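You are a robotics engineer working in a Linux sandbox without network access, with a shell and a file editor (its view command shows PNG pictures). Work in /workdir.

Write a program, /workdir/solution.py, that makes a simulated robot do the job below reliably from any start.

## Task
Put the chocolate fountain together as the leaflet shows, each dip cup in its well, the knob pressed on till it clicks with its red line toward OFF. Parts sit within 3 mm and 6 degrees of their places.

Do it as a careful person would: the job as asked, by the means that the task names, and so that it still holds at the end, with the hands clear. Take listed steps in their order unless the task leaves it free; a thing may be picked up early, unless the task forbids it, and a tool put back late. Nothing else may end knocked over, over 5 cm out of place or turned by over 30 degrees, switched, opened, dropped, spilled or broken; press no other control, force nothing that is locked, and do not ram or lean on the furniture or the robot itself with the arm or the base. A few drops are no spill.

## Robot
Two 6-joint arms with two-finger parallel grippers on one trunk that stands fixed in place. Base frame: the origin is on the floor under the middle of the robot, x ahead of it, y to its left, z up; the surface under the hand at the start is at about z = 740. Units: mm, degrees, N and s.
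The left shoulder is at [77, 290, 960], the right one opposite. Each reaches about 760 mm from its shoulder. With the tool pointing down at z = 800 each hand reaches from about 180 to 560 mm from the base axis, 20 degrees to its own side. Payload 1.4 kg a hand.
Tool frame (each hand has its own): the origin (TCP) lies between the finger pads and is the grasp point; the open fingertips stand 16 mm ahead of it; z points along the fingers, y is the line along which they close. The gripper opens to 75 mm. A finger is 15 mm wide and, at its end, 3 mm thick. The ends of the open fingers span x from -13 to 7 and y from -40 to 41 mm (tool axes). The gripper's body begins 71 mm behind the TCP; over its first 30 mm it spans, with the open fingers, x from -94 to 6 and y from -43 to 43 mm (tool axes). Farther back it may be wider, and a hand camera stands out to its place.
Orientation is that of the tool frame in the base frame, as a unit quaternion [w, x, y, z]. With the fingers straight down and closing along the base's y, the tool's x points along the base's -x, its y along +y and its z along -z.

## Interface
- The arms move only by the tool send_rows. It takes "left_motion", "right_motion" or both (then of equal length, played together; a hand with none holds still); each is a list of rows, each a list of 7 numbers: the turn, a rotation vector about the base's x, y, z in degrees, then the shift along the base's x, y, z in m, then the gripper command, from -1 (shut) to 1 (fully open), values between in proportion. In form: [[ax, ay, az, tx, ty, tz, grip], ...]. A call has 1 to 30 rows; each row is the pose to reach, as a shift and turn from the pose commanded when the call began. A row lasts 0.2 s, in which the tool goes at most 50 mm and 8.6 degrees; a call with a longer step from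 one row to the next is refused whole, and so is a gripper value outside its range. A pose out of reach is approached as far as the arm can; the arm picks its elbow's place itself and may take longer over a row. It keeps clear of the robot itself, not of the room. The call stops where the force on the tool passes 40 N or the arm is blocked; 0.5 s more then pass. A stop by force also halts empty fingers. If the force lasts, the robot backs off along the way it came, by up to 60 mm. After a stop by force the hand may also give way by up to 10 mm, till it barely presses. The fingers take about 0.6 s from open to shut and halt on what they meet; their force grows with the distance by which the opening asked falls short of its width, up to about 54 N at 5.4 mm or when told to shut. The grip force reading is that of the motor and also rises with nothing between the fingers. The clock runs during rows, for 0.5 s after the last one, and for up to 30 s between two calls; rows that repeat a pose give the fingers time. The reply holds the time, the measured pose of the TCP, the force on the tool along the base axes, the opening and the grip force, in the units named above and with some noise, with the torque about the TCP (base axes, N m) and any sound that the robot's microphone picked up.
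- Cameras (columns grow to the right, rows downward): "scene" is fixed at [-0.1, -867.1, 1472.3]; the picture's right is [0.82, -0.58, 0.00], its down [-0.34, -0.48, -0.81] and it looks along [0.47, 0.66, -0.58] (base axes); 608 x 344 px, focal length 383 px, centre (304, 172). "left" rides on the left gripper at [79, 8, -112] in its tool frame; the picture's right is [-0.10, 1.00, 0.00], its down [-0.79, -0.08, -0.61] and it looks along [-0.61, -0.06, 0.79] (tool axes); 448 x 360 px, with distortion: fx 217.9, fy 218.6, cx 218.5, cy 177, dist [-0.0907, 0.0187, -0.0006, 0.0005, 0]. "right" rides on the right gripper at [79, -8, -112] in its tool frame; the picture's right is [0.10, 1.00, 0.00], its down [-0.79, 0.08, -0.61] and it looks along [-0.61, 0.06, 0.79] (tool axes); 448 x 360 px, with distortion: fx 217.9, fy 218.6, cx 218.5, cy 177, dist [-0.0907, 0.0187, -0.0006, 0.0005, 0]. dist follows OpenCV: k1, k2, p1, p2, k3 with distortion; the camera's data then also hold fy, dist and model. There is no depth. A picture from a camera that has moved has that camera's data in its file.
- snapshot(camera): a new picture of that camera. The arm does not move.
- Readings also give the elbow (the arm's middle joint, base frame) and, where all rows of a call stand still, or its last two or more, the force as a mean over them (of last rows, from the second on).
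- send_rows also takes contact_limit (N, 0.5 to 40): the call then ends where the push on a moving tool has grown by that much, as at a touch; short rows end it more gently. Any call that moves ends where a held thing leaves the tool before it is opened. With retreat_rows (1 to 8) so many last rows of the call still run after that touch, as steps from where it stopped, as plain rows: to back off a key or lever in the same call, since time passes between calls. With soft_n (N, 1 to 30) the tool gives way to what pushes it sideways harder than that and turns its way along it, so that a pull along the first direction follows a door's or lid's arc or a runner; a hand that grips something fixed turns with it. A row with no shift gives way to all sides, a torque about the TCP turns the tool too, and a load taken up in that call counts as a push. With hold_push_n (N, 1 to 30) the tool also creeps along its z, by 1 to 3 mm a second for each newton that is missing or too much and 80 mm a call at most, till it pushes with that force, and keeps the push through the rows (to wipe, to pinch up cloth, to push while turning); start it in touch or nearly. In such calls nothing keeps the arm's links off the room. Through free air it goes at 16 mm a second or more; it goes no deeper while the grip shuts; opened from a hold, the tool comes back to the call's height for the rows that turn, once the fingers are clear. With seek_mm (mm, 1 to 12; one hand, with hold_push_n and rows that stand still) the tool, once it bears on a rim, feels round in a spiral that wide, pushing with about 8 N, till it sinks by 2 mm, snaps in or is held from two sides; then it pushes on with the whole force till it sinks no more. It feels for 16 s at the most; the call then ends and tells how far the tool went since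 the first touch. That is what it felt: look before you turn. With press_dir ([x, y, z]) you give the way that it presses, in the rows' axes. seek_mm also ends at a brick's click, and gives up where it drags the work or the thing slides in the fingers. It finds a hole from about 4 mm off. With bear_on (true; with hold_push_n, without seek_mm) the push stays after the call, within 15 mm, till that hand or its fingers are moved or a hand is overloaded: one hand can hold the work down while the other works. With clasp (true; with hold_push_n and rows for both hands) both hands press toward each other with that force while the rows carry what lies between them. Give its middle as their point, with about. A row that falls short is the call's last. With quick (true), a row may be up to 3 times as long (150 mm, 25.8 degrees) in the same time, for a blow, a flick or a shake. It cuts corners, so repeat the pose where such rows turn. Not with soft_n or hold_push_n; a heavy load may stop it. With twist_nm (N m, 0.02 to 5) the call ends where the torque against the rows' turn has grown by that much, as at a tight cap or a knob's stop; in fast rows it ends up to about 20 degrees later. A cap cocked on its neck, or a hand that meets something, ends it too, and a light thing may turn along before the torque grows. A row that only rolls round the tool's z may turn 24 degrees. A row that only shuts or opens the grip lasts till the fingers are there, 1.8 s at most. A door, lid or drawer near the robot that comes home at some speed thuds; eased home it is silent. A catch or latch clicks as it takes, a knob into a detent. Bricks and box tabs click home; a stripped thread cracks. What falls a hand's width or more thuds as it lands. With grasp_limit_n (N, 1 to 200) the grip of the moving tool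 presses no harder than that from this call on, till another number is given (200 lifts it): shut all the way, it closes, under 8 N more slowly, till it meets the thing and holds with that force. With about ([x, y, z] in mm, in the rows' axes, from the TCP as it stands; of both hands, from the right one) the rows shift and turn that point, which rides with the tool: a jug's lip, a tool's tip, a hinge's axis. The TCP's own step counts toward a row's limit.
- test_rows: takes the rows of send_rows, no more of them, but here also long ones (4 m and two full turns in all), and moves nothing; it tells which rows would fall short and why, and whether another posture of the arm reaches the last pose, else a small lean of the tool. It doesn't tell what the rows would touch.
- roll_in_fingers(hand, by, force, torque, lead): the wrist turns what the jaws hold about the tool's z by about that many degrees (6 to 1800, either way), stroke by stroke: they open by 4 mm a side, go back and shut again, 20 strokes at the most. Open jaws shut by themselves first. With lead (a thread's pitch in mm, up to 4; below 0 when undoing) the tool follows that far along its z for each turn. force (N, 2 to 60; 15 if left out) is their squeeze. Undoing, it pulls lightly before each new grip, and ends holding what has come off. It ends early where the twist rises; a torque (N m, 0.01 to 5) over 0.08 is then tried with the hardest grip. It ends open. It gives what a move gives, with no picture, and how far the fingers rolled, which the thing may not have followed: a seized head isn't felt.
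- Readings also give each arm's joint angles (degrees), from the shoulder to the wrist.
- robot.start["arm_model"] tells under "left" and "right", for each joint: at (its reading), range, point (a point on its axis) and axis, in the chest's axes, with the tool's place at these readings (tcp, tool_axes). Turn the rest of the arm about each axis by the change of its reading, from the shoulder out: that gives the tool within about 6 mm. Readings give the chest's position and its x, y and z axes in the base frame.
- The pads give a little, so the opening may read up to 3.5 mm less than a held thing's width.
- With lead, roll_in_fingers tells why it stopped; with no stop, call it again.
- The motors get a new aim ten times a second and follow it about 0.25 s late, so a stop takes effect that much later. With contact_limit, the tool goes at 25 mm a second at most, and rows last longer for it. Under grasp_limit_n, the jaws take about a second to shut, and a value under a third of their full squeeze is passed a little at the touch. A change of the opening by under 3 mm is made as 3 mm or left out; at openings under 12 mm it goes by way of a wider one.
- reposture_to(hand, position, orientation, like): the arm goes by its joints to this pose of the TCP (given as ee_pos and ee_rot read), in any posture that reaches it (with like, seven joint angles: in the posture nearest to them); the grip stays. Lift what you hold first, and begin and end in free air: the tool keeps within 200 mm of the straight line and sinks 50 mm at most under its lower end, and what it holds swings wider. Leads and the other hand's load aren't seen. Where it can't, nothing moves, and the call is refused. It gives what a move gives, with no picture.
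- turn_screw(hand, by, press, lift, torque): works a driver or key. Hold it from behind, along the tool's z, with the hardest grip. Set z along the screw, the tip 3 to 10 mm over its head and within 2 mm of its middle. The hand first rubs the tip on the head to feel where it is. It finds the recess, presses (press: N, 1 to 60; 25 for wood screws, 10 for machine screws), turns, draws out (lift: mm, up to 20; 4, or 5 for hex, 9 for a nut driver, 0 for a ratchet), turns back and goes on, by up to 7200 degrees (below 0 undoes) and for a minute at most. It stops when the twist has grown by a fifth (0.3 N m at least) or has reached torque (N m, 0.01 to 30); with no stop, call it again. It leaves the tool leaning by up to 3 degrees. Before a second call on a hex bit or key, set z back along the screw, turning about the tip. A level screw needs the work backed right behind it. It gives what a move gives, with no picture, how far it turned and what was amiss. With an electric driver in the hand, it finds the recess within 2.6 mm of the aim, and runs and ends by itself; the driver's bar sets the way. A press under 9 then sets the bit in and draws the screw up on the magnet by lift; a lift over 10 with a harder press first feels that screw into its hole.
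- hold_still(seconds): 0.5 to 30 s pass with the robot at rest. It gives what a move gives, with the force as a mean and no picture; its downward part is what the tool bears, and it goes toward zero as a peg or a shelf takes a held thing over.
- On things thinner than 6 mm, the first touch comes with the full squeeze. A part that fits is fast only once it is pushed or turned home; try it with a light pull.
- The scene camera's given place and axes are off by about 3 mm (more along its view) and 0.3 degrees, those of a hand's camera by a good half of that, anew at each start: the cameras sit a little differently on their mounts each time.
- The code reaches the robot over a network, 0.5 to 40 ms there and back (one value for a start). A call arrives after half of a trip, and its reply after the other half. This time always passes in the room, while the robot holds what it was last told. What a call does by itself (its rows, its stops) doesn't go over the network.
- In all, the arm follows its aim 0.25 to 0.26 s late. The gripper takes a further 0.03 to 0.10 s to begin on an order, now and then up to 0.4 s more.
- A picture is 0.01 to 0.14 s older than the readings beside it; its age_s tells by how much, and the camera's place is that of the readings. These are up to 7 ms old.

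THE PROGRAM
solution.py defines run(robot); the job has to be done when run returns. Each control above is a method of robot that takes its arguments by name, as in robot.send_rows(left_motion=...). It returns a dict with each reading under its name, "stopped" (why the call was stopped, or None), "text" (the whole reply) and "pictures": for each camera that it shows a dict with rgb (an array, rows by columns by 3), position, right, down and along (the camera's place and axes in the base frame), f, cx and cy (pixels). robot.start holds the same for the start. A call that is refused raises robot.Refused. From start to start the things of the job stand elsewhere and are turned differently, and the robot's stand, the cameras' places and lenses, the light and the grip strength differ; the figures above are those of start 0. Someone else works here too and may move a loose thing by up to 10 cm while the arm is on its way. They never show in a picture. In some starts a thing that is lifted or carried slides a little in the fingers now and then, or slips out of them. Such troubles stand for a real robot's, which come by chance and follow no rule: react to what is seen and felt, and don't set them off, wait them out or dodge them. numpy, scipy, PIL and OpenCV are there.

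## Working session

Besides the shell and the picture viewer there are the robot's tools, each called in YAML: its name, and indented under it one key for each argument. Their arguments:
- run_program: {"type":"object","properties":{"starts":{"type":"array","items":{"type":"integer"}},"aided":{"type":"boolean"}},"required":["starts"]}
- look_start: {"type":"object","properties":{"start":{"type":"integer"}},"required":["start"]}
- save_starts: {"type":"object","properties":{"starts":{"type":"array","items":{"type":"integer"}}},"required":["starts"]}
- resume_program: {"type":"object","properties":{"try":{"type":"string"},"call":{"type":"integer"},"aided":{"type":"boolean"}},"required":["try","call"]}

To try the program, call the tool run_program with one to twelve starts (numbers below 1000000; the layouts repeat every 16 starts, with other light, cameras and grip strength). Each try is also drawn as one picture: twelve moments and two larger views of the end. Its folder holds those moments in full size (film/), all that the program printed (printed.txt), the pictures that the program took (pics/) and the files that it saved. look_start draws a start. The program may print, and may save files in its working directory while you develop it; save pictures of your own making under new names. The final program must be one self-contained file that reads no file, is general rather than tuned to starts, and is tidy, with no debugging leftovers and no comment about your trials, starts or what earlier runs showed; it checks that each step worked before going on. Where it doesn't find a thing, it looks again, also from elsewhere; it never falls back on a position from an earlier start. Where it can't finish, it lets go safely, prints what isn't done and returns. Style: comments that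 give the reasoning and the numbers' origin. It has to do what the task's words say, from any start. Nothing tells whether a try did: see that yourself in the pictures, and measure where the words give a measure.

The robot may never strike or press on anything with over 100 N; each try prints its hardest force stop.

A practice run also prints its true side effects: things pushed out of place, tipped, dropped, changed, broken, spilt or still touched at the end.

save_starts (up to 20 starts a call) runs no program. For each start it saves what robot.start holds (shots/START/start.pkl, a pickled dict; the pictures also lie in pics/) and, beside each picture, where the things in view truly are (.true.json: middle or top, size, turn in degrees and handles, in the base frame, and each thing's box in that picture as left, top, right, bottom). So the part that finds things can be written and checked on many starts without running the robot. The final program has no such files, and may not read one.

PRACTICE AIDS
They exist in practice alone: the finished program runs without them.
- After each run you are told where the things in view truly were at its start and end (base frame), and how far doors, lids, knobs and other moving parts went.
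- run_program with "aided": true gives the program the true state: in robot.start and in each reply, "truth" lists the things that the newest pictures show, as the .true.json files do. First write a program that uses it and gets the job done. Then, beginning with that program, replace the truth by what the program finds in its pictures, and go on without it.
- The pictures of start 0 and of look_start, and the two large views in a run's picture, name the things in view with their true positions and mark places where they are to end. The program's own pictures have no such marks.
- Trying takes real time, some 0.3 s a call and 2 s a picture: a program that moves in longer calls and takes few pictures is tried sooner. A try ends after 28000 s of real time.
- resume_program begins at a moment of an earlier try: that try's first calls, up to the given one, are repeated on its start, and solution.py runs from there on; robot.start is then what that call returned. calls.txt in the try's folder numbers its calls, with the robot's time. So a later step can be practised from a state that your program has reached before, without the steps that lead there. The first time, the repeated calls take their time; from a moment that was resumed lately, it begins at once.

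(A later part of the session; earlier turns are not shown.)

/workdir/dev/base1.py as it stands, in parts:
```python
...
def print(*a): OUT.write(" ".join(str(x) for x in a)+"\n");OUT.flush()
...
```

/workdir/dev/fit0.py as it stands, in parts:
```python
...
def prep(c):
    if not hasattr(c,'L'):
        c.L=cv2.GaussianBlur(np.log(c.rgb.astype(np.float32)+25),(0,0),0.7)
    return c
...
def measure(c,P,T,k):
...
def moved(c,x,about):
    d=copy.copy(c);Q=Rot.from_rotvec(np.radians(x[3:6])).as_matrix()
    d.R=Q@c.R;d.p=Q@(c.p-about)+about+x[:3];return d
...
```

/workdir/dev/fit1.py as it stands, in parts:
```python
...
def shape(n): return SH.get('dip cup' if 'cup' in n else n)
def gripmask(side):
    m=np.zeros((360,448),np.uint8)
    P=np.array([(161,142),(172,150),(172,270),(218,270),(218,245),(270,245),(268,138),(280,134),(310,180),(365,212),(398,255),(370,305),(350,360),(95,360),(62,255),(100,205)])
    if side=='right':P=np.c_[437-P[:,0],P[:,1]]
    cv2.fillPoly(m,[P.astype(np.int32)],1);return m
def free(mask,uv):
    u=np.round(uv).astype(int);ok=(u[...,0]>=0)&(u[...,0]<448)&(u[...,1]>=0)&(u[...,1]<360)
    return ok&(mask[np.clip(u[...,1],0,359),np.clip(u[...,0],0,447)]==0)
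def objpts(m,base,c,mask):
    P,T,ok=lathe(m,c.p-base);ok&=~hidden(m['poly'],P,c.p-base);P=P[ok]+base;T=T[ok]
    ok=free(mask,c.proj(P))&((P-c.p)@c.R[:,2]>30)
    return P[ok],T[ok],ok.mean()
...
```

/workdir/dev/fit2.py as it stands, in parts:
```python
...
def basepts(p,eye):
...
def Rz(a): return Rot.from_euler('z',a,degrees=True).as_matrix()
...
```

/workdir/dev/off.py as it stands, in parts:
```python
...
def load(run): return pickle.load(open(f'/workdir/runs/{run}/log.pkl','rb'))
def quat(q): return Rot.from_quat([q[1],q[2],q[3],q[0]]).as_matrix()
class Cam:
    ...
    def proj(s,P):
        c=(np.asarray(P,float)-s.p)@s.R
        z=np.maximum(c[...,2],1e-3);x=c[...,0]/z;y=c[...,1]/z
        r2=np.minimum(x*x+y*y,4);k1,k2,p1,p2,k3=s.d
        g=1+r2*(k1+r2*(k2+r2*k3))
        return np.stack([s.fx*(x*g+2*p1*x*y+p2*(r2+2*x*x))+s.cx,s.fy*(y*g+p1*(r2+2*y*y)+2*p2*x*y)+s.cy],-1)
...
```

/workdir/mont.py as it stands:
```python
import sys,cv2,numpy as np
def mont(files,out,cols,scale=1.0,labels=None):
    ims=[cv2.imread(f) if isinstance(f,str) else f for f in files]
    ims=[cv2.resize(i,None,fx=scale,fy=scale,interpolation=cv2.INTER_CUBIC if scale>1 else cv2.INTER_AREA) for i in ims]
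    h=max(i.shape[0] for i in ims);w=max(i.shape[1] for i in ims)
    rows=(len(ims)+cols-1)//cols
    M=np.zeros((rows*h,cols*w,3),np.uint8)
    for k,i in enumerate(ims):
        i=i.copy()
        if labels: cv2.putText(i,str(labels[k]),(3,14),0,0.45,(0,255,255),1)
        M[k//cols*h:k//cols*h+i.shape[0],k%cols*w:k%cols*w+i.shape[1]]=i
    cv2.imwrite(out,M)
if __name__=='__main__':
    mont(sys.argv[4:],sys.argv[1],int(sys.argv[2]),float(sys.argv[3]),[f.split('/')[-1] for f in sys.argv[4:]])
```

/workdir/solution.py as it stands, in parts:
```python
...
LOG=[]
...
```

View /workdir/v/a.png

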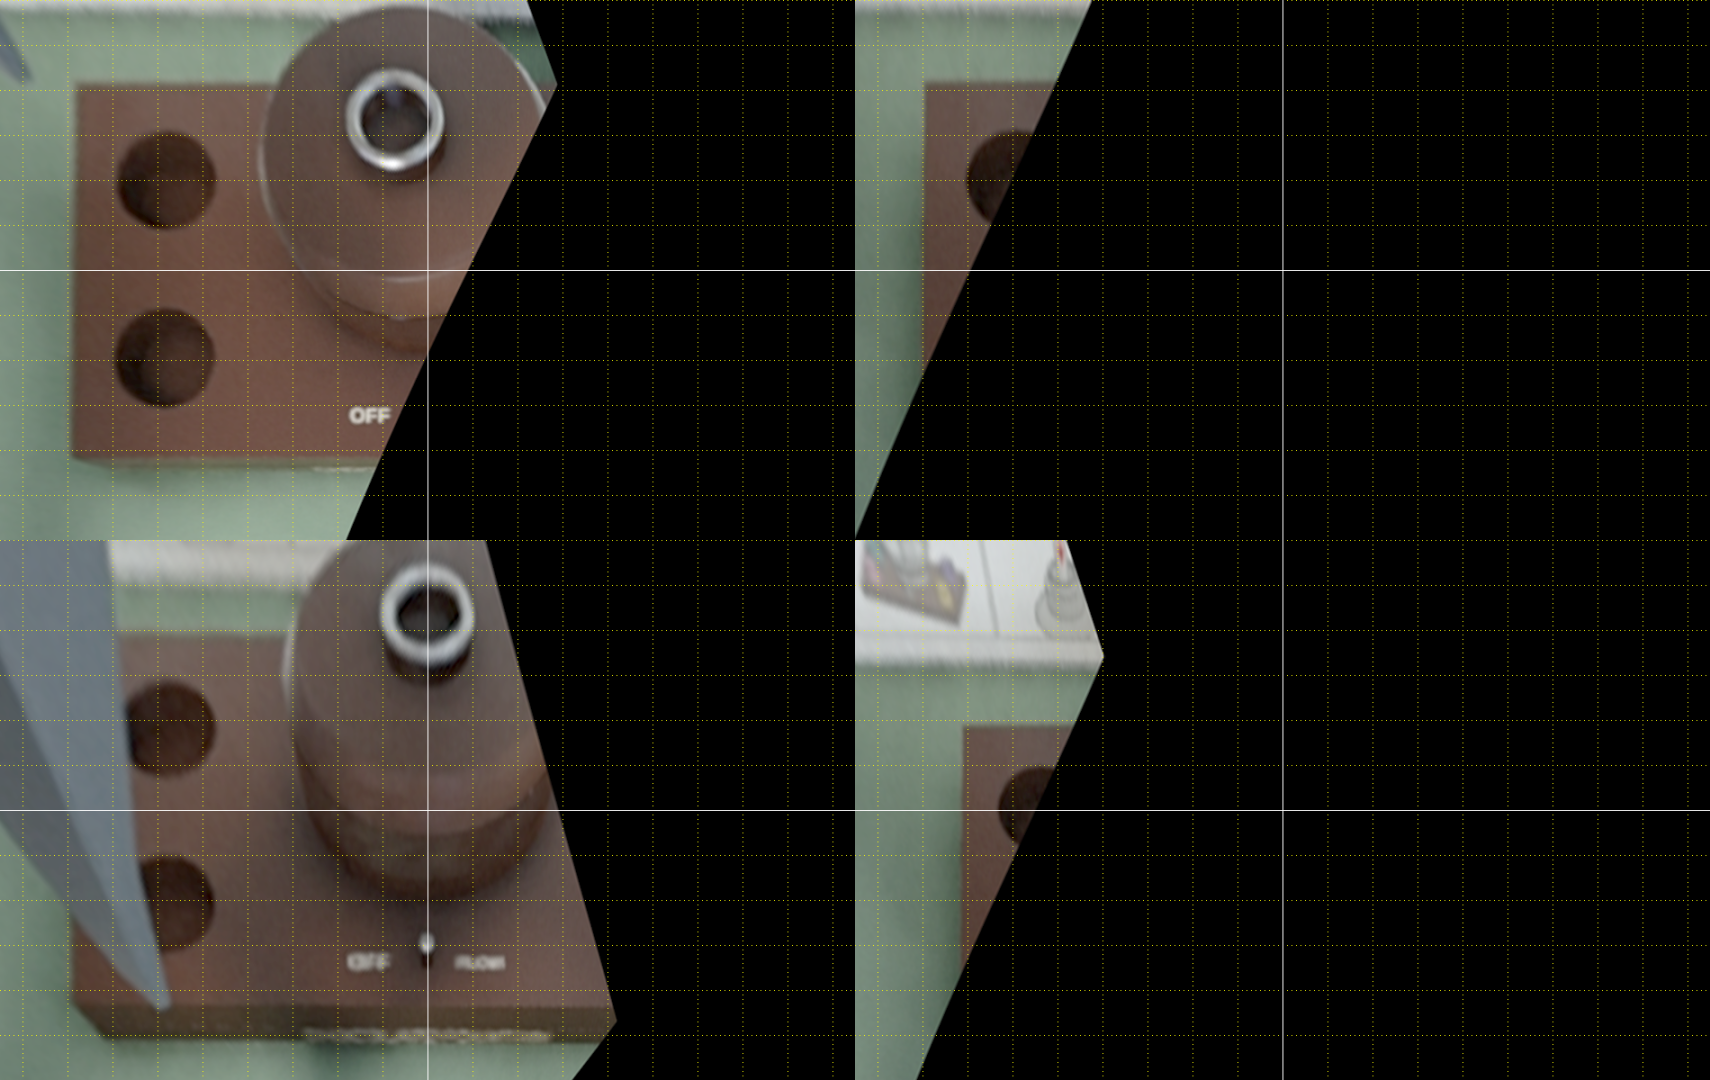

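```bash
cd /workdir/dev; cat > fit3.py <<'E'
from fit2 import *
def jac(c,P,n):
    uv=c.proj(P);return np.stack([((c.proj(P+.01*e)-uv)*n).sum(1)/.01 for e in np.eye(3)],1)
def bundle(run,bp,free_bp=True,intr=True):
    L=load(run);X=pickle.load(open(run+'_x.pkl','rb'));Tr={(t['name'],tuple(t['centre'])):t for e in L for t in e['truth']}
    objs=[[shape(n),np.array([c[0],c[1],740.])] for n,c in Tr if shape(n)];o0=[o[1].copy() for o in objs]
    tb=[t for t in Tr.values() if t['name']=='fountain base'][0];B=np.array([*tb['centre'][:2],tb['yaw']+90.]);B0=B.copy()
    N=len(L);cams=[prep(Cam(e['pic'])) for e in L];tcps=[np.array(e['read'][e['cam']+'_ee_pos']) for e in L]
    J=np.array([e['read'][e['cam']+'_joint angles'] for e in L])
    XX=np.zeros((N,6))
    for i in range(N):
        ks=[k for k in X if L[k]['cam']==L[i]['cam']];k=min(ks,key=lambda k:np.abs((J[k]-J[i])*[2,.5,0,.5,1,1,.3]).sum());XX[i]=X[k]
    K=np.zeros((2,4));bp=np.array(bp,float);bp0=bp.copy()
    io=6*N;ib=io+2*len(objs);ip=ib+3;ik=ip+len(bp);n=ik+8
    def cam(i):
        d=moved(cams[i],XX[i],tcps[i]);k=K[int(L[i]['cam']=='right')];d.fx*=1+k[0]/100;d.fy*=1+k[0]/100;d.cx+=k[1];d.cy+=k[2];d.d=d.d+[k[3]/100,0,0,0,0];return d
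    for it,k in enumerate([5,4,3,3,2,2,1.5,1.5,1.5,1.5]):
        H=np.zeros((n,n));g=np.zeros(n);med=[];INF=[]
        for i in range(N):
            d=cam(i);mask=gripmask(L[i]['cam']);rows=[];rs=[];ws=[]
            def add(P,T):
                uv,nn,w=measure(d,P,T,k);r=((d.proj(P)-uv)*nn).sum(1);a=jac(d,P,nn);A=np.zeros((len(P),n))
                A[:,6*i:6*i+3]=-a;A[:,6*i+3:6*i+6]=-np.radians(np.cross(P-tcps[i]-XX[i,:3],a))
                j=ik+4*int(L[i]['cam']=='right');q=(d.proj(P)-[d.cx,d.cy]);A[:,j]=(q*nn).sum(1)/100;A[:,j+1:j+3]=nn;A[:,j+3]=A[:,j]*(q**2).sum(1)/218**2
                rows.append(A);rs.append(r);ws.append(w*w/(1+(r/(.35*k))**2));return A,a
            for j,(m,b) in enumerate(objs):
                if np.linalg.norm(b-d.p)>520:continue
                P,T,f=objpts(m,b,d,mask)
                if len(P)>5: A,a=add(P,T);A[:,io+2*j:io+2*j+2]=a[:,:2]
            R=Rz(B[2]);o=np.r_[B[:2],740];eye=(d.p-o)@R
            P,T,ok=basepts(bp,eye);W=P@R.T+o;ok&=free(mask,d.proj(W))&((W-d.p)@d.R[:,2]>30)
            if ok.sum()>5:
                A,a=add(W[ok],T[ok]@R.T);A[:,ib:ib+2]=a[:,:2];A[:,ib+2]=np.radians(np.cross(W[ok]-o,a)[:,2])
                for j in range(len(bp)):
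                    q=bp.copy();q[j]+=.01;A[:,ip+j]=(((basepts(q,eye)[0]-P)[ok]@R.T)*a).sum(1)/.01
            if not rows: INF.append(np.zeros((6,6)));continue
            A=np.concatenate(rows);r=np.concatenate(rs);w=np.concatenate(ws)
            H+=A.T@(A*w[:,None]);g+=A.T@(w*r);med.append(np.median(np.abs(r[w>.1])));INF.append(H[6*i:6*i+6,6*i:6*i+6].copy())
        cur=np.r_[XX.ravel(),np.ravel([(o[1]-p)[:2] for o,p in zip(objs,o0)]),B-B0,bp-bp0,K.ravel()]
        sd=np.r_[np.tile([20,20,20,6,6,6],N),[.15]*(2*len(objs)),[.15]*3,[4 if free_bp and it>1 else .001]*len(bp),[2 if intr and it>3 else .001]*8]
        dx=-np.linalg.solve(H+np.diag(1/sd**2),g+cur/sd**2)
        XX+=dx[:io].reshape(N,6);B+=dx[ib:ip];bp+=dx[ip:ik];K+=dx[ik:].reshape(2,4)
        for j,o in enumerate(objs):o[1][:2]+=dx[io+2*j:io+2*j+2]
    print(run,'med',np.median(med).round(3),'K',K.round(2).tolist(),'B',(B-B0).round(2),'\n',bp.round(2).tolist())
    pickle.dump((XX,INF),open(run+'_xx.pkl','wb'))
    ims=[]
    for i in [14,33,36]:
        d=cam(i);R=Rz(B[2]);o=np.r_[B[:2],740];P,T,ok=basepts(bp,(d.p-o)@R);im=cv2.resize((255*(d.rgb[:200,:,::-1]/255.)**.6).astype(np.uint8),None,fx=2,fy=2,interpolation=cv2.INTER_CUBIC)
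        for q in d.proj(P[ok]@R.T+o): cv2.circle(im,tuple(np.round(q*2+.5).astype(int)),1,(0,255,255),-1)
        ims.append(im)
    return ims
if __name__=='__main__':
    bp=[24,40,118,22,0,15,-67,36, 55,56,48,66,16.4,12.2,34,46]
    ims=bundle('004_start0',bp)+bundle('004_start4',bp)
    mont(ims,'../v/a.png',2)
E
time python3 fit3.py
```

```text
004_start0 med 0.293 K [[0.1, -0.88, -0.42, 0.0], [0.33, 0.02, -0.16, 0.03]] B [0.46 0.33 0.12] 
 [25.86, 40.07, 118.21, 22.33, -0.18, 17.56, -67.0, 36.0, 56.34, 53.03, 49.6, 66.91, 16.75, 11.71, 36.39, 52.9]
004_start4 med 0.335 K [[-0.15, -1.24, -0.46, 0.0], [-0.2, -0.01, -1.03, -0.07]] B [ 0.65  0.05 -0.29] 
 [25.72, 40.17, 118.22, 22.27, 0.05, 17.33, -67.0, 36.0, 56.13, 53.5, 49.45, 67.08, 16.84, 11.61, 35.63, 52.66]
real	0m30.007s
user	0m59.260s
sys	0m0.259s
```

View /workdir/v/a.png

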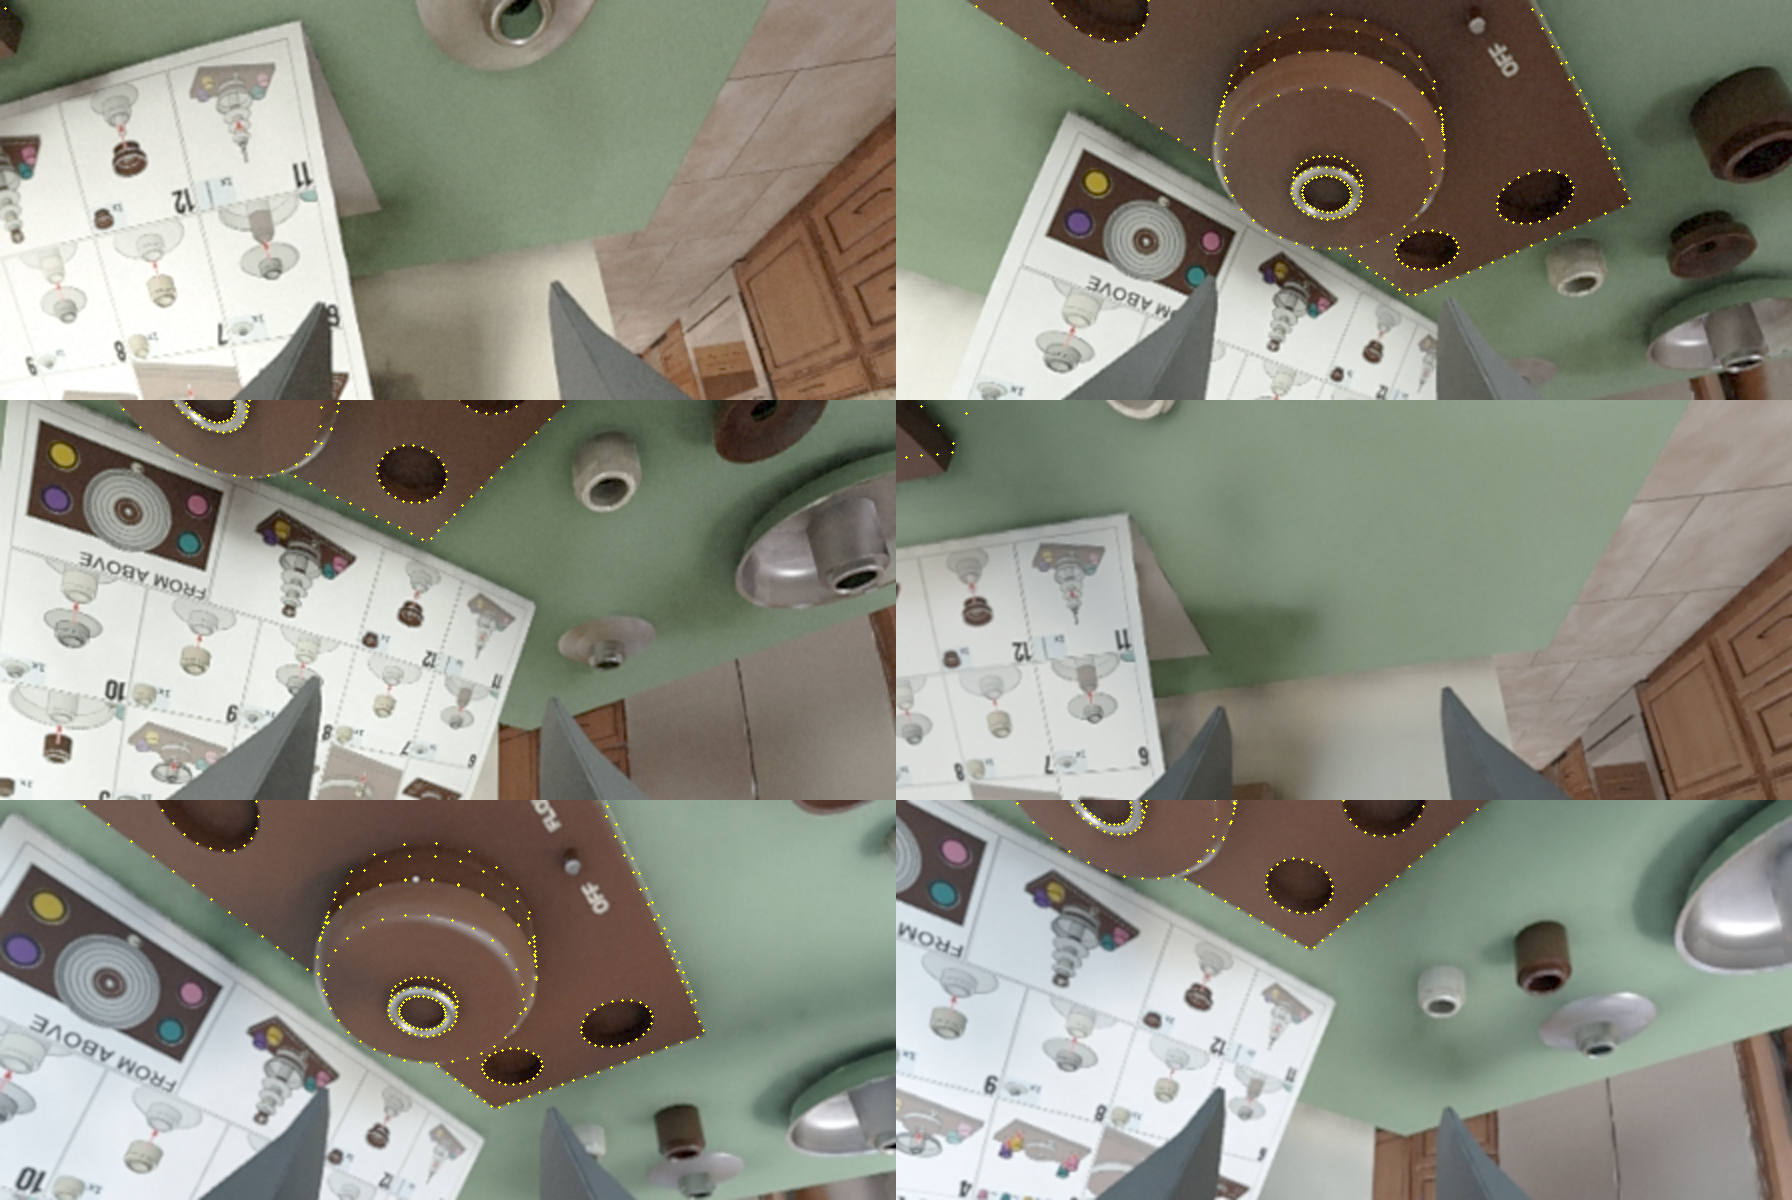

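```bash
cd /workdir/dev; cat > fit4.py <<'E'
from fit3 import *
IDX=[0,1,3,4,5,6]
class Kin:
    def __init__(s,m):
        s.q0=np.array(m['at'])[IDX];s.P=np.array(m['point'])[IDX]+[0,0,960];s.A=np.array(m['axis'])[IDX];s.A/=np.linalg.norm(s.A,axis=1,keepdims=True)
        s.t=np.array(m['tcp'])+[0,0,960];s.R=np.array(m['tool_axes']).T
    def fk(s,q):
        R=np.eye(3);t=np.zeros(3);P=[];A=[]
        for i in range(6):
            p=R@s.P[i]+t;a=R@s.A[i];P.append(p);A.append(a)
            Q=Rot.from_rotvec(a*np.radians(q[i]-s.q0[i])).as_matrix();R=Q@R;t=Q@(t-p)+p
        return R@s.t+t,R@s.R,np.array(P),np.array(A)
def design(K,e,prev,mode):
    side=e['cam'];q=np.array(e['read'][side+'_joint angles'])[IDX];t,R,P,A=K.fk(q)
    J=np.r_[np.radians(np.cross(A,t-P)).T,A.T]
    cols=[J]
    cp=np.array(e['pic']['position']);cols.append(np.r_[R,np.zeros((3,3))]);cols.append(np.r_[np.radians(np.cross(R.T,t-cp)).T,R])
    ms=[(P[1]+P[2])/2,(P[2]+P[3])/2,P[4],P[5]*.7+t*.3];m=[1.1,.7,.45,1.0];tau=np.zeros(6)
    for j in range(6):
        for k,(c,mm) in enumerate(zip(ms,m)):
            if j<=[1,2,3,5][k]: tau[j]+=A[j]@np.cross((c-P[j])/1000,[0,0,-9.8*mm])
    sd=[3]*6+[1.5]*3+[.2]*3
    if 'g' in mode: cols.append((J*tau)[:,1:5]);sd+=[1]*4
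    if 's' in mode: cols.append((J*np.tanh(tau/.1))[:,3:5]);sd+=[1]*2
    if 'b' in mode:
        dq=np.sign(q-np.array(prev['read'][side+'_joint angles'])[IDX]);cols.append(J*dq);sd+=[.3]*6
    if 'k' in mode: cols.append(J*(q-[20,30,80,60,90,0])/50);sd+=[1]*6
    if 'm' in mode: cols.append(np.r_[np.eye(3),np.zeros((3,3))]);cols.append(np.r_[np.radians(np.cross(np.eye(3)[:2],t-P[0])).T,np.eye(3)[:,:2]]);sd+=[3]*3+[.5]*2
    return np.concatenate(cols,1),np.array(sd),t,R
if __name__=='__main__':
  for run in ['004_start0','004_start4']:
    L=load(run);XX,INF=pickle.load(open(run+'_xx.pkl','rb'));st=pickle.load(open(f'../shots/{run[9:]}/start.pkl','rb'))
    for side in ['left','right']:
        K=Kin(st['arm_model'][side]);ii=[i for i,e in enumerate(L) if e['cam']==side and np.linalg.eigvalsh(INF[i])[0]>.4 and i%24]
        for mode in ['','g','gs','gb','gk','gm','gsbkm']:
            D=[design(K,L[i],L[i-1],mode) for i in ii];sd=D[0][1];H=np.diag(1/sd**2);g=0
            Ws=[np.linalg.inv(np.linalg.inv(INF[i])*.5+np.diag(np.array([.3]*3+[.08]*3)**2)) for i in ii]
            for i,d,W in zip(ii,D,Ws):H=H+d[0].T@W@d[0];g=g+d[0].T@W@XX[i]
            p=np.linalg.solve(H,g);r=np.array([XX[i]-d[0]@p for i,d in zip(ii,D)])
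            print(run,side,len(ii),mode.ljust(5),'chi %.0f'%sum(a@W@a for a,W in zip(r,Ws)),r.std(0).round(2),p.round(1) if mode in('g','gb') else '')
        print(' fk err',np.abs([d[2]-L[i]['read'][side+'_ee_pos'] for i,d in zip(ii,D)]).max(0))
E
sed -i 's/s.cx=pic\[.cx.\];s.cy=pic\[.cy.\]/s.cx=pic["cx"]-.5;s.cy=pic["cy"]-.5/' off.py
sed -i 's/np.log(c.rgb.astype(np.float32)+25)/np.log(c.rgb.astype(np.float32)+120)*2/' fit0.py
python3 - <<'E'
from fit3 import *
bp=[26,40,118,22.3,0,17.5,-67,36, 56.2,53.3,49.5,67,16.5,12,36,53]
for r in ['004_start0','004_start4']: bundle(r,bp,intr=False)
E
python3 fit4.py
```

```text
004_start0 med 0.261 K [[0.0, -0.0, 0.0, 0.0], [0.0, 0.0, -0.0, 0.0]] B [0.36 0.36 0.11] 
 [26.17, 40.06, 118.18, 22.44, -0.26, 17.62, -67.0, 36.0, 56.54, 53.45, 49.66, 66.88, 16.69, 11.93, 36.77, 53.45]
004_start4 med 0.284 K [[-0.0, -0.0, 0.0, -0.0], [0.0, 0.0, -0.0, -0.0]] B [ 0.54  0.   -0.27] 
 [26.14, 40.13, 118.21, 22.4, -0.01, 17.67, -67.0, 36.0, 56.55, 53.81, 49.63, 67.0, 16.8, 11.83, 36.49, 53.81]
004_start0 left 20       chi 1139 [1.01 1.16 1.4  0.56 0.21 0.34] 
004_start0 left 20 g     chi 1014 [1.04 1.14 1.22 0.55 0.18 0.33] [ 0.4  0.1 -2.4  0.2  0.7 -3.6 -1.9 -0.9  2.7 -0.2 -0.   0.  -0.   0.5
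 -0.1 -2.6]
004_start0 left 20 gs    chi 1005 [1.   1.15 1.21 0.55 0.18 0.33] 
004_start0 left 20 gb    chi 936 [1.02 0.87 1.2  0.54 0.18 0.34] [ 0.4  0.1 -2.4  0.3  0.8 -3.6 -2.  -0.6  2.9 -0.  -0.1  0.  -0.   0.4
 -0.1 -2.6 -0.1  0.  -0.  -0.  -0.1 -0. ]
004_start0 left 20 gk    chi 951 [0.95 1.19 1.26 0.55 0.17 0.32] 
004_start0 left 20 gm    chi 774 [0.94 1.13 1.17 0.47 0.2  0.33] 
004_start0 left 20 gsbkm chi 694 [0.89 0.9  1.15 0.46 0.21 0.32] 
 fk err [0.44824366 0.38223286 0.48607974]
004_start0 right 22       chi 2502 [1.08 2.86 1.57 0.49 0.27 0.14] 
004_start0 right 22 g     chi 1975 [1.11 2.85 1.01 0.4  0.33 0.14] [ 0.6 -5.   3.3 -3.2  0.1  1.6 -4.7 -0.   6.8  0.   0.   0.   0.2 -0.
  0.4  0.5]
004_start0 right 22 gs    chi 1973 [1.1  2.86 1.01 0.4  0.33 0.14] 
004_start0 right 22 gb    chi 1792 [1.28 2.54 0.99 0.4  0.31 0.2 ] [ 0.6 -5.3  3.2 -2.9  0.2  1.6 -6.  -0.   7.6 -0.  -0.3  0.1  0.3  0.1
  0.3 -1.6  0.1 -0.   0.   0.  -0.1  0. ]
004_start0 right 22 gk    chi 1328 [1.24 1.82 1.01 0.36 0.29 0.35] 
004_start0 right 22 gm    chi 311 [0.75 0.52 0.94 0.16 0.3  0.15] 
004_start0 right 22 gsbkm chi 246 [0.64 0.49 0.94 0.15 0.3  0.12] 
 fk err [0.54734965 0.47797872 0.71074036]
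004_start4 left 20       chi 2189 [1.65 2.31 1.62 0.45 0.63 0.23] 
004_start4 left 20 g     chi 1736 [1.39 2.08 1.61 0.41 0.48 0.23] [-0.4 -1.4 -2.6  0.7 -0.8 -3.  -2.6  0.3  1.7  0.   0.9 -0.   0.1  0.6
  0.2 -3.6]
004_start4 left 20 gs    chi 1728 [1.37 2.05 1.61 0.42 0.49 0.23] 
004_start4 left 20 gb    chi 1484 [1.42 1.84 1.61 0.38 0.49 0.24] [-0.3 -1.2 -2.6  0.9 -0.7 -3.  -2.5  0.8  1.8  0.1  0.8 -0.   0.1  0.6
  0.2 -1.  -0.1 -0.  -0.  -0.   0.1  0. ]
004_start4 left 20 gk    chi 1072 [1.44 1.28 1.56 0.38 0.46 0.25] 
004_start4 left 20 gm    chi 810 [1.47 1.08 1.71 0.31 0.5  0.24] 
004_start4 left 20 gsbkm chi 689 [1.41 1.   1.48 0.28 0.52 0.23] 
 fk err [0.38291743 0.51156751 0.51337749]
004_start4 right 21       chi 3044 [1.27 2.9  2.39 0.48 0.49 0.2 ] 
004_start4 right 21 g     chi 2796 [1.25 2.91 2.38 0.38 0.51 0.21] [ 0.5 -4.   1.8 -2.5 -0.7 -2.   0.9 -0.5  4.6  0.1 -0.2  0.   0.2  0.2
  0.2  0.3]
004_start4 right 21 gs    chi 2794 [1.26 2.9  2.38 0.39 0.51 0.21] 
004_start4 right 21 gb    chi 2527 [1.46 2.55 2.18 0.39 0.5  0.28] [ 0.5 -4.3  1.2 -2.3 -0.7 -1.9 -0.6 -0.4  6.2  0.2 -0.4  0.   0.2  0.4
  0.1 -1.5  0.1  0.1  0.  -0.1 -0.1 -0.1]
004_start4 right 21 gk    chi 2126 [1.58 1.91 2.34 0.37 0.47 0.34] 
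004_start4 right 21 gm    chi 1185 [0.92 0.91 2.13 0.38 0.42 0.22] 
004_start4 right 21 gsbkm chi 1039 [0.83 0.92 1.99 0.4  0.4  0.18] 
 fk err [0.53629631 0.37830507 0.54405724]
```

```bash
cd /workdir/dev; cat > fit5.py <<'E'
from fit4 import *
def design2(K,e,prev,mode):
    D,sd,t,R=design(K,e,prev,mode);q=np.array(e['read'][e['cam']+'_joint angles'])[IDX];_,_,P,A=K.fk(q)
    cols=[D];sd=list(sd)
    if 'L' in mode or 'T' in mode:
        Q=np.eye(3)
        for j in range(6):
            if 'L' in mode: cols.append(np.r_[Q,np.zeros((3,3))]);sd+=[2]*3
            if 'T' in mode: cols.append(np.r_[np.radians(np.cross(Q.T,t-P[j])).T,Q]);sd+=[.7]*3
            Q=Rot.from_rotvec(A[j]*np.radians(q[j]-K.q0[j])).as_matrix()@Q
    if 'w' in mode: cols.append(np.eye(6));sd+=[5]*3+[3]*3
    if 'h' in mode:
        J=D[:,:6];cols+=[J*np.sin(np.radians(2*q)),J*np.cos(np.radians(2*q))];sd+=[.5]*12
    return np.concatenate(cols,1),np.array(sd)
for run in ['004_start0','004_start4']:
    L=load(run);XX,INF=pickle.load(open(run+'_xx.pkl','rb'));st=pickle.load(open(f'../shots/{run[9:]}/start.pkl','rb'))
    for side in ['left','right']:
        K=Kin(st['arm_model'][side]);ii=[i for i,e in enumerate(L) if e['cam']==side and np.linalg.eigvalsh(INF[i])[0]>.4 and i%24]
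        for mode in ['','w','gw','gL','gT','gLT','gLTb','gLTh','gLTw']:
            D=[design2(K,L[i],L[i-1],mode) for i in ii];sd=D[0][1]
            Ws=[np.linalg.inv(np.linalg.inv(INF[i])*.5+np.diag(np.array([.3]*3+[.08]*3)**2)) for i in ii];w=np.ones(len(ii))
            for it in range(5):
                H=np.diag(1/sd**2);g=0
                for i,d,W,k in zip(ii,D,Ws,w):H=H+k*d[0].T@W@d[0];g=g+k*d[0].T@W@XX[i]
                p=np.linalg.solve(H,g);r=np.array([XX[i]-d[0]@p for i,d in zip(ii,D)]);chi=np.array([a@W@a for a,W in zip(r,Ws)]);w=1/(1+chi/40)
            print(run,side,mode.ljust(5),'chi med %.1f'%np.median(chi),(np.median(np.abs(r),0)*1.48).round(2))
            if mode=='gLT' and run=='004_start4':
                for i,a,c in zip(ii,r,chi):print('   ',i,np.round(L[i]['read'][side+'_joint angles']).astype(int)[IDX],a.round(1),int(c))
E
python3 fit5.py
```

```text
004_start0 left       chi med 22.3 [1.14 0.76 0.87 0.36 0.24 0.15]
004_start0 left w     chi med 13.4 [0.69 0.54 0.86 0.15 0.18 0.25]
004_start0 left gw    chi med 12.3 [0.65 0.66 0.86 0.18 0.17 0.23]
004_start0 left gL    chi med 19.4 [0.72 0.54 0.91 0.31 0.23 0.15]
004_start0 left gT    chi med 12.4 [1.01 0.55 0.4  0.14 0.23 0.17]
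004_start0 left gLT   chi med 7.7 [0.74 0.48 0.42 0.14 0.21 0.15]
004_start0 left gLTb  chi med 3.8 [0.5  0.39 0.48 0.12 0.18 0.1 ]
004_start0 left gLTh  chi med 7.9 [0.67 0.62 0.36 0.1  0.16 0.19]
004_start0 left gLTw  chi med 7.8 [0.66 0.45 0.47 0.14 0.15 0.15]
004_start0 right       chi med 79.4 [1.95 3.33 1.54 0.67 0.46 0.25]
004_start0 right w     chi med 15.0 [1.05 0.53 0.62 0.17 0.26 0.21]
004_start0 right gw    chi med 12.3 [0.82 0.57 0.54 0.17 0.21 0.22]
004_start0 right gL    chi med 17.1 [0.97 0.74 0.6  0.32 0.24 0.19]
004_start0 right gT    chi med 46.8 [1.32 2.48 0.48 0.23 0.34 0.15]
004_start0 right gLT   chi med 9.3 [0.65 0.42 0.82 0.16 0.18 0.14]
004_start0 right gLTb  chi med 7.0 [0.6  0.51 0.71 0.16 0.19 0.11]
004_start0 right gLTh  chi med 8.6 [0.73 0.45 0.73 0.18 0.18 0.13]
004_start0 right gLTw  chi med 8.3 [0.76 0.4  0.76 0.21 0.16 0.17]
004_start4 left       chi med 93.4 [1.52 2.93 1.05 0.4  0.36 0.14]
004_start4 left w     chi med 13.0 [0.85 0.63 1.01 0.13 0.32 0.11]
004_start4 left gw    chi med 6.4 [0.74 0.62 0.64 0.08 0.1  0.11]
004_start4 left gL    chi med 14.3 [0.68 0.57 0.57 0.38 0.22 0.14]
004_start4 left gT    chi med 41.8 [1.07 2.51 0.61 0.13 0.19 0.13]
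004_start4 left gLT   chi med 5.3 [0.71 0.48 0.47 0.07 0.08 0.12]
    1 [ 18  18 102  60  90  12] [ 0.1 -0.2  0.2  0.   0.  -0.1] 2
    2 [ -4  18 102  60  90  -9] [ 0.2 -0.7  0.3 -0.   0.  -0. ] 5
    3 [-6 36 79 64 90 12] [ 0.7  0.1 -0.4 -0.1  0.  -0.1] 6
    4 [20 36 79 64 90 -5] [ 0.   0.4  0.4  0.  -0.   0.1] 4
    5 [42 36 79 64 90 -2] [0.6 0.3 0.1 0.1 0.  0.1] 6
    6 [42 40 68 62 92  9] [-1.  -0.4 -0.5  0.1  0.  -0.2] 18
    7 [20 39 69 61 90 -2] [-0.5 -0.2 -0.2 -0.  -0.1 -0.1] 3
    8 [-5 40 67 63 90  1] [-0.1  0.4 -0.1 -0.   0.1  0.1] 2
    9 [ -6  40  70  46  84 -13] [-0.  -0.4 -0.3  0.  -0.1  0. ] 1
    10 [20 39 71 45 93  8] [-0.2 -0.1  0.1 -0.  -0.1 -0.1] 2
    11 [42 38 72 44 91  1] [ 0.7  0.8 -0.5 -0.  -0.   0. ] 12
    12 [42 39 61 45 87 -4] [ 1.6 -2.   3.7  0.2  1.3  0.5] 89
    16 [ 19  29  64  57  84 -10] [2.1 0.2 2.3 0.3 0.6 0.2] 33
    17 [42 29 63 57 88 -3] [-3.1 -4.1  5.6  1.   0.2  0.7] 153
    18 [43 29 64 87 90 -8] [ 0.1 -0.3 -0.4  0.1 -0.   0.1] 1
    19 [21 28 64 87 90 -7] [-0.2 -0.1 -0.1  0.1 -0.1  0. ] 0
    20 [-6 28 65 87 90  6] [-0.9 -0.1 -0.2  0.  -0.2 -0. ] 5
    21 [ -6  14 110  26  87  -6] [ 0.3  0.4 -0.1 -0.   0.1  0. ] 2
    22 [ 20  13 110  26  90   0] [-0.5  0.3 -0.4  0.  -0.1 -0.1] 6
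    23 [ 44  14 109  27  98  14] [ 4.5  1.3  6.  -1.2  1.9  0.6] 575
004_start4 left gLTb  chi med 4.7 [0.6  0.41 0.42 0.06 0.11 0.09]
004_start4 left gLTh  chi med 3.8 [0.56 0.5  0.43 0.06 0.08 0.08]
004_start4 left gLTw  chi med 4.8 [0.75 0.46 0.44 0.07 0.11 0.12]
004_start4 right       chi med 77.6 [2.14 3.83 1.36 0.5  0.48 0.24]
004_start4 right w     chi med 15.8 [0.76 0.73 0.69 0.21 0.37 0.2 ]
004_start4 right gw    chi med 13.6 [0.88 0.57 0.62 0.12 0.16 0.21]
004_start4 right gL    chi med 19.0 [0.97 0.59 0.89 0.29 0.22 0.12]
004_start4 right gT    chi med 44.6 [1.28 3.79 0.86 0.21 0.3  0.26]
004_start4 right gLT   chi med 9.3 [0.89 0.47 0.71 0.1  0.23 0.16]
    25 [ 21  18 102  60  90  -6] [-0.1  0.1  0.5 -0.  -0.   0.1] 3
    26 [ -5  18 102  60  90  -1] [ 0.7 -0.1  0.7 -0.   0.2  0.2] 14
    27 [-6 36 79 64 90  6] [ 0.1 -1.4 -1.3  0.4 -0.5 -0. ] 56
    28 [19 35 81 64 90  9] [-0.  -0.8 -0.2  0.   0.1 -0. ] 7
    29 [ 43  36  80  64  90 -12] [ 0.1 -0.  -0.2 -0.2  0.  -0.2] 8
    30 [42 40 69 62 90 -1] [-0.6  0.7  0.3 -0.1  0.2  0.1] 15
    31 [55 40 68 62 92 11] [-0.2  0.6  0.5 -0.1  0.3 -0.1] 14
    32 [30 40 69 62 89 -3] [-0.6  0.2  0.5 -0.1 -0.2  0.2] 12
    33 [30 40 70 46 86 -8] [-0.6  0.1  0.3 -0.1 -0.2  0. ] 7
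    34 [55 39 70 45 88 -3] [ 0.1 -0.  -0.  -0.   0.1 -0.2] 3
    35 [ 41  40  70  46  85 -12] [ 0.4 -0.1  0.1 -0.   0.1  0. ] 1
    36 [44 40 59 47 99 12] [ 0.4 -0.3 -0.  -0.   0.1 -0. ] 1
    37 [55 39 60 45 90  0] [ 1.5  0.3  0.7 -0.1  0.1 -0. ] 9
    38 [30 38 63 44 91  1] [-1.1  0.8  0.  -0.1 -0.3  0.2] 12
    39 [32 30 62 58 97 12] [-0.8  1.4  1.2 -0.4 -0.1 -0.3] 8
    42 [42 29 63 87 90 -3] [ 0.1 -0.2  0.3  0.1 -0.1 -0.2] 6
    43 [20 28 66 86 90  7] [-0.5 -0.5 -0.2  0.1 -0.1  0.1] 2
    44 [-4 28 66 86 90 -8] [-0.6  0.4 -1.1  0.  -0.3 -0. ] 17
    45 [ -5  14 110  27  90   0] [-0.9 -0.1 -0.6 -0.  -0.3  0. ] 9
    46 [ 20  13 111  26  90   0] [ 3.5  2.8  1.8 -0.2  1.7 -0.8] 318
    47 [ 41  14 110  26  86  -7] [ 2.   1.7 -9.8  1.4 -0.5 -0.1] 660
004_start4 right gLTb  chi med 5.1 [0.64 0.53 0.67 0.1  0.27 0.08]
004_start4 right gLTh  chi med 7.5 [0.65 0.63 0.68 0.11 0.23 0.1 ]
004_start4 right gLTw  chi med 8.2 [0.73 0.51 0.42 0.09 0.21 0.11]
```

```bash
mkdir -p /workdir/src; cd /workdir/src; cat > s1_kin.py <<'E'
import copy
import itertools

import cv2
import numpy as np
from scipy.spatial.transform import Rotation

TABLE_Z = 740.0
UP = np.array([0.0, 0.0, 1.0])
SIDES = ("left", "right")


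# ---------------------------------------------------------------- geometry

def turn(vector):
    """Rotation matrix of a rotation vector in degrees."""
    return cv2.Rodrigues(np.radians(np.asarray(vector, float)))[0]


def turn_vector(matrix):
    return Rotation.from_matrix(matrix).as_rotvec(degrees=True)


def about_z(angle):
    return turn([0.0, 0.0, angle])


def wrap(angle):
    return (angle + 180.0) % 360.0 - 180.0


def bearing(vector):
    return float(np.degrees(np.arctan2(vector[1], vector[0])))


def unit(vectors):
    return vectors / (np.linalg.norm(vectors, axis=-1, keepdims=True) + 1e-12)


class Pose:
    """A frame: origin p in mm, axes as the columns of R."""

    def __init__(self, p, R=None):
        self.p = np.array(p, float)
        self.R = np.eye(3) if R is None else np.array(R, float)

    def __matmul__(self, other):
        return Pose(self.p + self.R @ other.p, self.R @ other.R)

    def inverse(self):
        return Pose(-self.R.T @ self.p, self.R.T)

    def to_world(self, points):
        return np.asarray(points, float) @ self.R.T + self.p

    def to_local(self, points):
        return (np.asarray(points, float) - self.p) @ self.R

    def shifted(self, shift):
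        return Pose(self.p + shift, self.R)

    def twisted(self, twist):
        """Shifted by twist[:3] and turned by twist[3:] about its own origin."""
        return Pose(self.p + twist[:3], turn(twist[3:]) @ self.R)

    def twist_to(self, other):
        return np.r_[other.p - self.p, turn_vector(other.R @ self.R.T)]

    def lean(self):
        return float(np.degrees(np.arccos(np.clip(self.R[2, 2], -1.0, 1.0))))


def tool_axes(heading, tilt):
    """Jaws level, fingers tilted from straight down toward the heading."""
    return about_z(heading) @ turn([0.0, -tilt, 0.0]) @ np.diag([-1.0, 1.0, -1.0])


# -------------------------------------------------------------- kinematics

class Chain:
    """One arm's kinematics. Lengths and joint ranges are those of arm_model.

    The angles are: heading of the arm's plane, shoulder, elbow and wrist
    pitch (as the robot reads them), side swing and roll of the wrist.
    """

    SHOULDER, UPPER, FORE, WRIST, HAND, TCP_OFFSET = 20.0, 264.0, 252.3, 73.9, 166.4, 44.0
    STRAIGHT = 13.76  # elbow reading at which upper arm and forearm are in line
    LOW = np.array([-140.0, -88.0, 14.0, -88.0, -88.0, -118.0])
    HIGH = np.array([140.0, 118.0, 175.0, 88.0, 88.0, 118.0])

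    def __init__(self, foot):
        self.foot = np.array(foot, float)

    def frames(self, q):
        """The frame after each joint, and the TCP's pose."""
        steps = (([0, 0, 0], [0, 0, q[0]]),
                 ([self.SHOULDER, 0, 0], [0, q[1] - 90.0, 0]),
                 ([self.UPPER, 0, 0], [0, q[2] - self.STRAIGHT, 0]),
                 ([self.FORE, 0, 0], [0, q[3] + self.STRAIGHT, 0]),
                 ([self.WRIST, 0, 0], [0, 0, q[4]]),
                 ([0, 0, 0], [q[5], 0, 0]))
        frame, frames = Pose(self.foot), []
        for shift, rotation in steps:
            frame = frame @ Pose(shift, turn(rotation))
            frames.append(frame)
        tool = Pose([self.HAND, 0, -self.TCP_OFFSET], [[0, 0, 1], [0, 1, 0], [-1, 0, 0]])
        return frames, frame @ tool

    def pose(self, q):
        return self.frames(q)[1]

    def solve(self, pose):
        """Elbow-up joint angles for a TCP pose, or None beyond full stretch."""
        wrist = pose.to_world([-self.TCP_OFFSET, 0.0, -self.HAND]) - self.foot
        heading = bearing(wrist)
        axes = about_z(-heading) @ pose.R
        pitch = np.degrees(np.arctan2(-axes[2, 2], axes[0, 2]))
        swing = np.degrees(np.arcsin(np.clip(axes[1, 2], -1.0, 1.0)))
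        jaws = about_z(-swing) @ turn([0.0, -pitch, 0.0]) @ axes[:, 1]
        roll = np.degrees(np.arctan2(jaws[2], jaws[1]))
        out = np.hypot(*wrist[:2]) - self.SHOULDER - self.WRIST * np.cos(np.radians(pitch))
        rise = wrist[2] + self.WRIST * np.sin(np.radians(pitch))
        cosine = (out**2 + rise**2 - self.UPPER**2 - self.FORE**2) / (2 * self.UPPER * self.FORE)
        if abs(cosine) >= 1.0:
            return None
        bend = np.arccos(cosine)
        lift = np.arctan2(rise, out) + np.arctan2(self.FORE * np.sin(bend),
                                                  self.UPPER + self.FORE * cosine)
        shoulder, elbow = 90.0 - np.degrees(lift), np.degrees(bend) + self.STRAIGHT
        return np.array([heading, shoulder, elbow, pitch + 90.0 - shoulder - elbow, swing, roll])

    def margin(self, q):
        """Degrees left to the nearest joint limit."""
        return -99.0 if q is None else float(np.minimum(q - self.LOW, self.HIGH - q).min())
E
cd ../dev; cat > t1.py <<'E'
import sys;sys.path.insert(0,'../src')
from s1_kin import *
from off import load,quat
L=load('004_start0')
for e in L[::7]:
    s=e['cam'];ch=Chain([60,300 if s=='left' else -300,960]);P=Pose(e['read'][s+'_ee_pos'],quat(e['read'][s+'_ee_rot']))
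    q=ch.solve(P);print(s,q.round(1),e['read'][s+'_joint angles'],P.twist_to(ch.pose(q)).round(2))
ch=Chain([0,0,960])
for z in [755,775,800,860,920,1010,1060,1150,1250]:
    o=''
    for t in [0,10,20,30,35,40,45,50,55,60,75,90]:
        rs=[r for r in range(60,800,4) if ch.margin(q:=ch.solve(Pose([r,0,z],tool_axes(0,t))))>3 and q[2]>30]
        o+=f' {t}:{rs[0]}-{rs[-1]}' if rs else ''
    print(z,o)
E
python3 t1.py
```

```text
left [-4.200e+01  1.770e+01  1.019e+02  6.000e+01 -1.000e-01 -8.000e-01] [42.0, 17.7, 0.0, 101.9, 60.0, 89.9, 0.8] [ 0. -0. -0. -0. -0. -0.]
left [-20.1  39.4  68.3  61.6   0.    2.5] [20.1, 39.5, 0.0, 68.2, 61.7, 90.1, -2.4] [-0.  0. -0.  0.  0.  0.]
left [ 5.7 38.7 60.9 45.  -3.7  5.4] [-5.7, 38.7, 0.0, 60.9, 45.0, 86.4, -5.3] [-0.  0.  0. -0.  0.  0.]
left [  5.6  13.9 110.1  26.7  -3.3   6.2] [-5.6, 13.8, 0.0, 110.2, 26.5, 86.6, -6.2] [ 0.  0. -0.  0. -0.  0.]
right [18.9 35.9 79.4 64.4  0.3  9. ] [18.9, 35.9, 0.0, 79.4, 64.4, 89.8, 9.0] [ 0.  0.  0.  0. -0. -0.]
right [ 41.2  39.2  71.5  45.1   5.1 -12. ] [41.2, 39.2, 0.0, 71.6, 45.1, 84.8, -12.0] [ 0.  0.  0.  0. -0. -0.]
right [42.3 28.7 64.5 86.9  0.1 -2.3] [42.3, 28.7, 0.0, 64.5, 86.9, 89.8, -2.3] [ 0.  0.  0.  0. -0. -0.]
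755  0:68-484 10:112-528 20:156-568 30:200-612 35:220-632 40:240-648 45:260-668 50:276-684 55:288-700 60:332-712 75:476-740 90:596-744
775  0:60-484 10:100-524 20:144-568 30:192-608 35:216-628 40:236-648 45:256-668 50:276-684 55:292-700 60:304-716 75:460-744 90:588-748
800  0:60-480 10:72-520 20:120-564 30:172-608 35:200-628 40:224-648 45:248-668 50:272-684 55:292-700 60:308-716 75:436-748 90:576-756
860  0:60-464 10:60-508 20:60-552 30:68-596 35:92-616 40:116-636 45:136-656 50:220-676 55:260-696 60:288-712 75:340-748 90:532-768
920  0:60-432 10:60-484 20:60-528 30:60-576 35:60-596 40:84-620 45:108-640 50:132-664 55:156-684 60:180-700 75:316-744 90:448-768
1010  0:148-304 10:104-412 20:80-480 30:68-528 35:60-552 40:76-576 45:88-604 50:100-628 55:112-648 60:124-672 75:196-724 90:292-760
1060  10:240-276 20:136-428 30:100-492 35:88-516 40:76-544 45:88-568 50:100-596 55:112-620 60:124-644 75:156-708 90:220-748
1150  30:268-328 35:192-416 40:152-452 45:124-484 50:100-516 55:112-548 60:124-580 75:152-656 90:168-712
1250  50:280-332 55:192-404 60:144-448 75:152-564 90:168-644
```

```bash
cd /workdir/dev; cat > base2.py <<'E'
import pickle
OUT=open("out.txt","w")
def print(*a): OUT.write(" ".join(str(x) for x in a)+"\n");OUT.flush()
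np.set_printoptions(precision=2,suppress=True,linewidth=200)
STATE={};LOG=[]
def quat(q): return Rotation.from_quat([q[1],q[2],q[3],q[0]]).as_matrix()
class A:
    def __init__(s,robot,side):
        s.r=robot;s.side=side;STATE['last']=robot.start;s.g=1.;s.ch=Chain([60,300 if side=='left' else -300,960]);s.aim=s.read()
    def read(s): return Pose(STATE['last'][s.side+'_ee_pos'],quat(STATE['last'][s.side+'_ee_rot']))
    def polar(s,r,az,z,tilt,roll=0): return Pose(s.ch.foot*[1,1,0]+about_z(az)@[r,0,z],tool_axes(az+roll,tilt))
    def rows(s,T,g=None,joint=True,step=45,hold=1):
        if g is not None:s.g=g
        if joint:
            q0,q1=s.ch.solve(s.aim),s.ch.solve(T);assert s.ch.margin(q1)>0,q1
            path=lambda t:s.ch.pose(q0+t*(q1-q0))
        else:
            tw=s.aim.twist_to(T);path=lambda t:s.aim.twisted(tw*t)
        n=1
        while True:
            P=[path(i/n) for i in range(n+1)];d=np.array([a.twist_to(b) for a,b in zip(P,P[1:])])
            if np.linalg.norm(d[:,:3],axis=1).max()<step and np.linalg.norm(d[:,3:],axis=1).max()<8:break
            n+=1
        P=P[1:]+[T]*hold
        return [[float(x) for x in (*(t:=s.aim.twist_to(p))[3:],*t[:3]/1000,s.g)] for p in P]
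    def move(s,T,g=None,joint=True,step=45,hold=1,**k):
        r=s.r.send_rows(**{s.side+'_motion':s.rows(T,g,joint,step,hold)},**k);s.aim=T;STATE['last']=r
        ex=[l for l in r['text'].split('\n') if not l.startswith(('left_','right_','chest','clock')) and 'allow a turn' not in l]
        print(s.side[0],T.p,'e',T.twist_to(s.read())[:3],'dq',s.ch.solve(s.read())-s.ch.solve(T),'F',r[s.side+'_force'],'gap',r[s.side+'_finger_gap'],r[s.side+'_gripper_force'],r['stopped'] or '',ex or '')
        if r['stopped']: s.aim=s.read()
        return r
def both(L,R,TL,TR,g=None):
    a,b=L.rows(TL,g),R.rows(TR,g);n=max(len(a),len(b));a+=[a[-1]]*(n-len(a));b+=[b[-1]]*(n-len(b))
    STATE['last']=L.r.send_rows(left_motion=a,right_motion=b);L.aim=TL;R.aim=TR
def snap(robot,cam,tag=''):
    r=robot.snapshot(camera=cam)
    LOG.append(dict(tag=tag,cam=cam,pic=r['pictures'][cam],truth=r.get('truth'),read={k:v for k,v in STATE['last'].items() if k not in('pictures','truth','text','arm_model')}))
    return r
def save(): pickle.dump(LOG,open('log.pkl','wb'))
E
cat > e4.py <<'E'
def run(robot):
    L=A(robot,'left');R=A(robot,'right')
    both(L,R,L.polar(300,20,1000,10),R.polar(300,-20,1000,10))
    for g in [1,0.5,0,-0.5,-1]:
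        L.move(L.aim,g,hold=3);snap(robot,'left','g%g'%g)
    # side view of the right hand's fingers
    R.move(Pose([360,-90,930],tool_axes(0,0)),0,hold=2)
    for z,y in [(950,30),(950,-10),(1000,30)]:
        L.move(Pose([360+60*0,y,z],tool_axes(-75,62)),1);snap(robot,'left','side')
    L.move(L.polar(300,20,1000,10));R.move(R.polar(300,-20,1000,10),1)
    T=L.polar(560,-15,920,45);L.move(T)
    for d in [(0,0,0),(0,0,-10),(0,0,-10),(0,0,-2),(0,0,-2),(0,0,1),(0,0,1),(0,0,1),(0,0,1),(0,0,2),(0,0,2),(0,0,2),(0,0,2),(0,0,10),(2,0,0),(2,0,0),(2,0,0),(2,0,0),(-2,0,0),(-2,0,0),(-2,0,0),(-2,0,0),(0,2,0),(0,2,0),(0,2,0),(0,-2,0),(0,-2,0),(0,-2,0),(0,0,-30),(0,0,30)]:
        print('d',d);L.move(L.aim.shifted(d),hold=0)
    L.move(L.aim,hold=5)
    for k in range(2):
        print('down cl');L.move(L.aim.shifted([0,0,-30]),joint=False,contact_limit=5);L.move(L.aim.shifted([0,0,30]),joint=False)
    print(robot.hold_still(seconds=1)['text'])
    save()
E
cat ../src/s1_kin.py base2.py e4.py > ../solution.py
```

```text
(no output)
```

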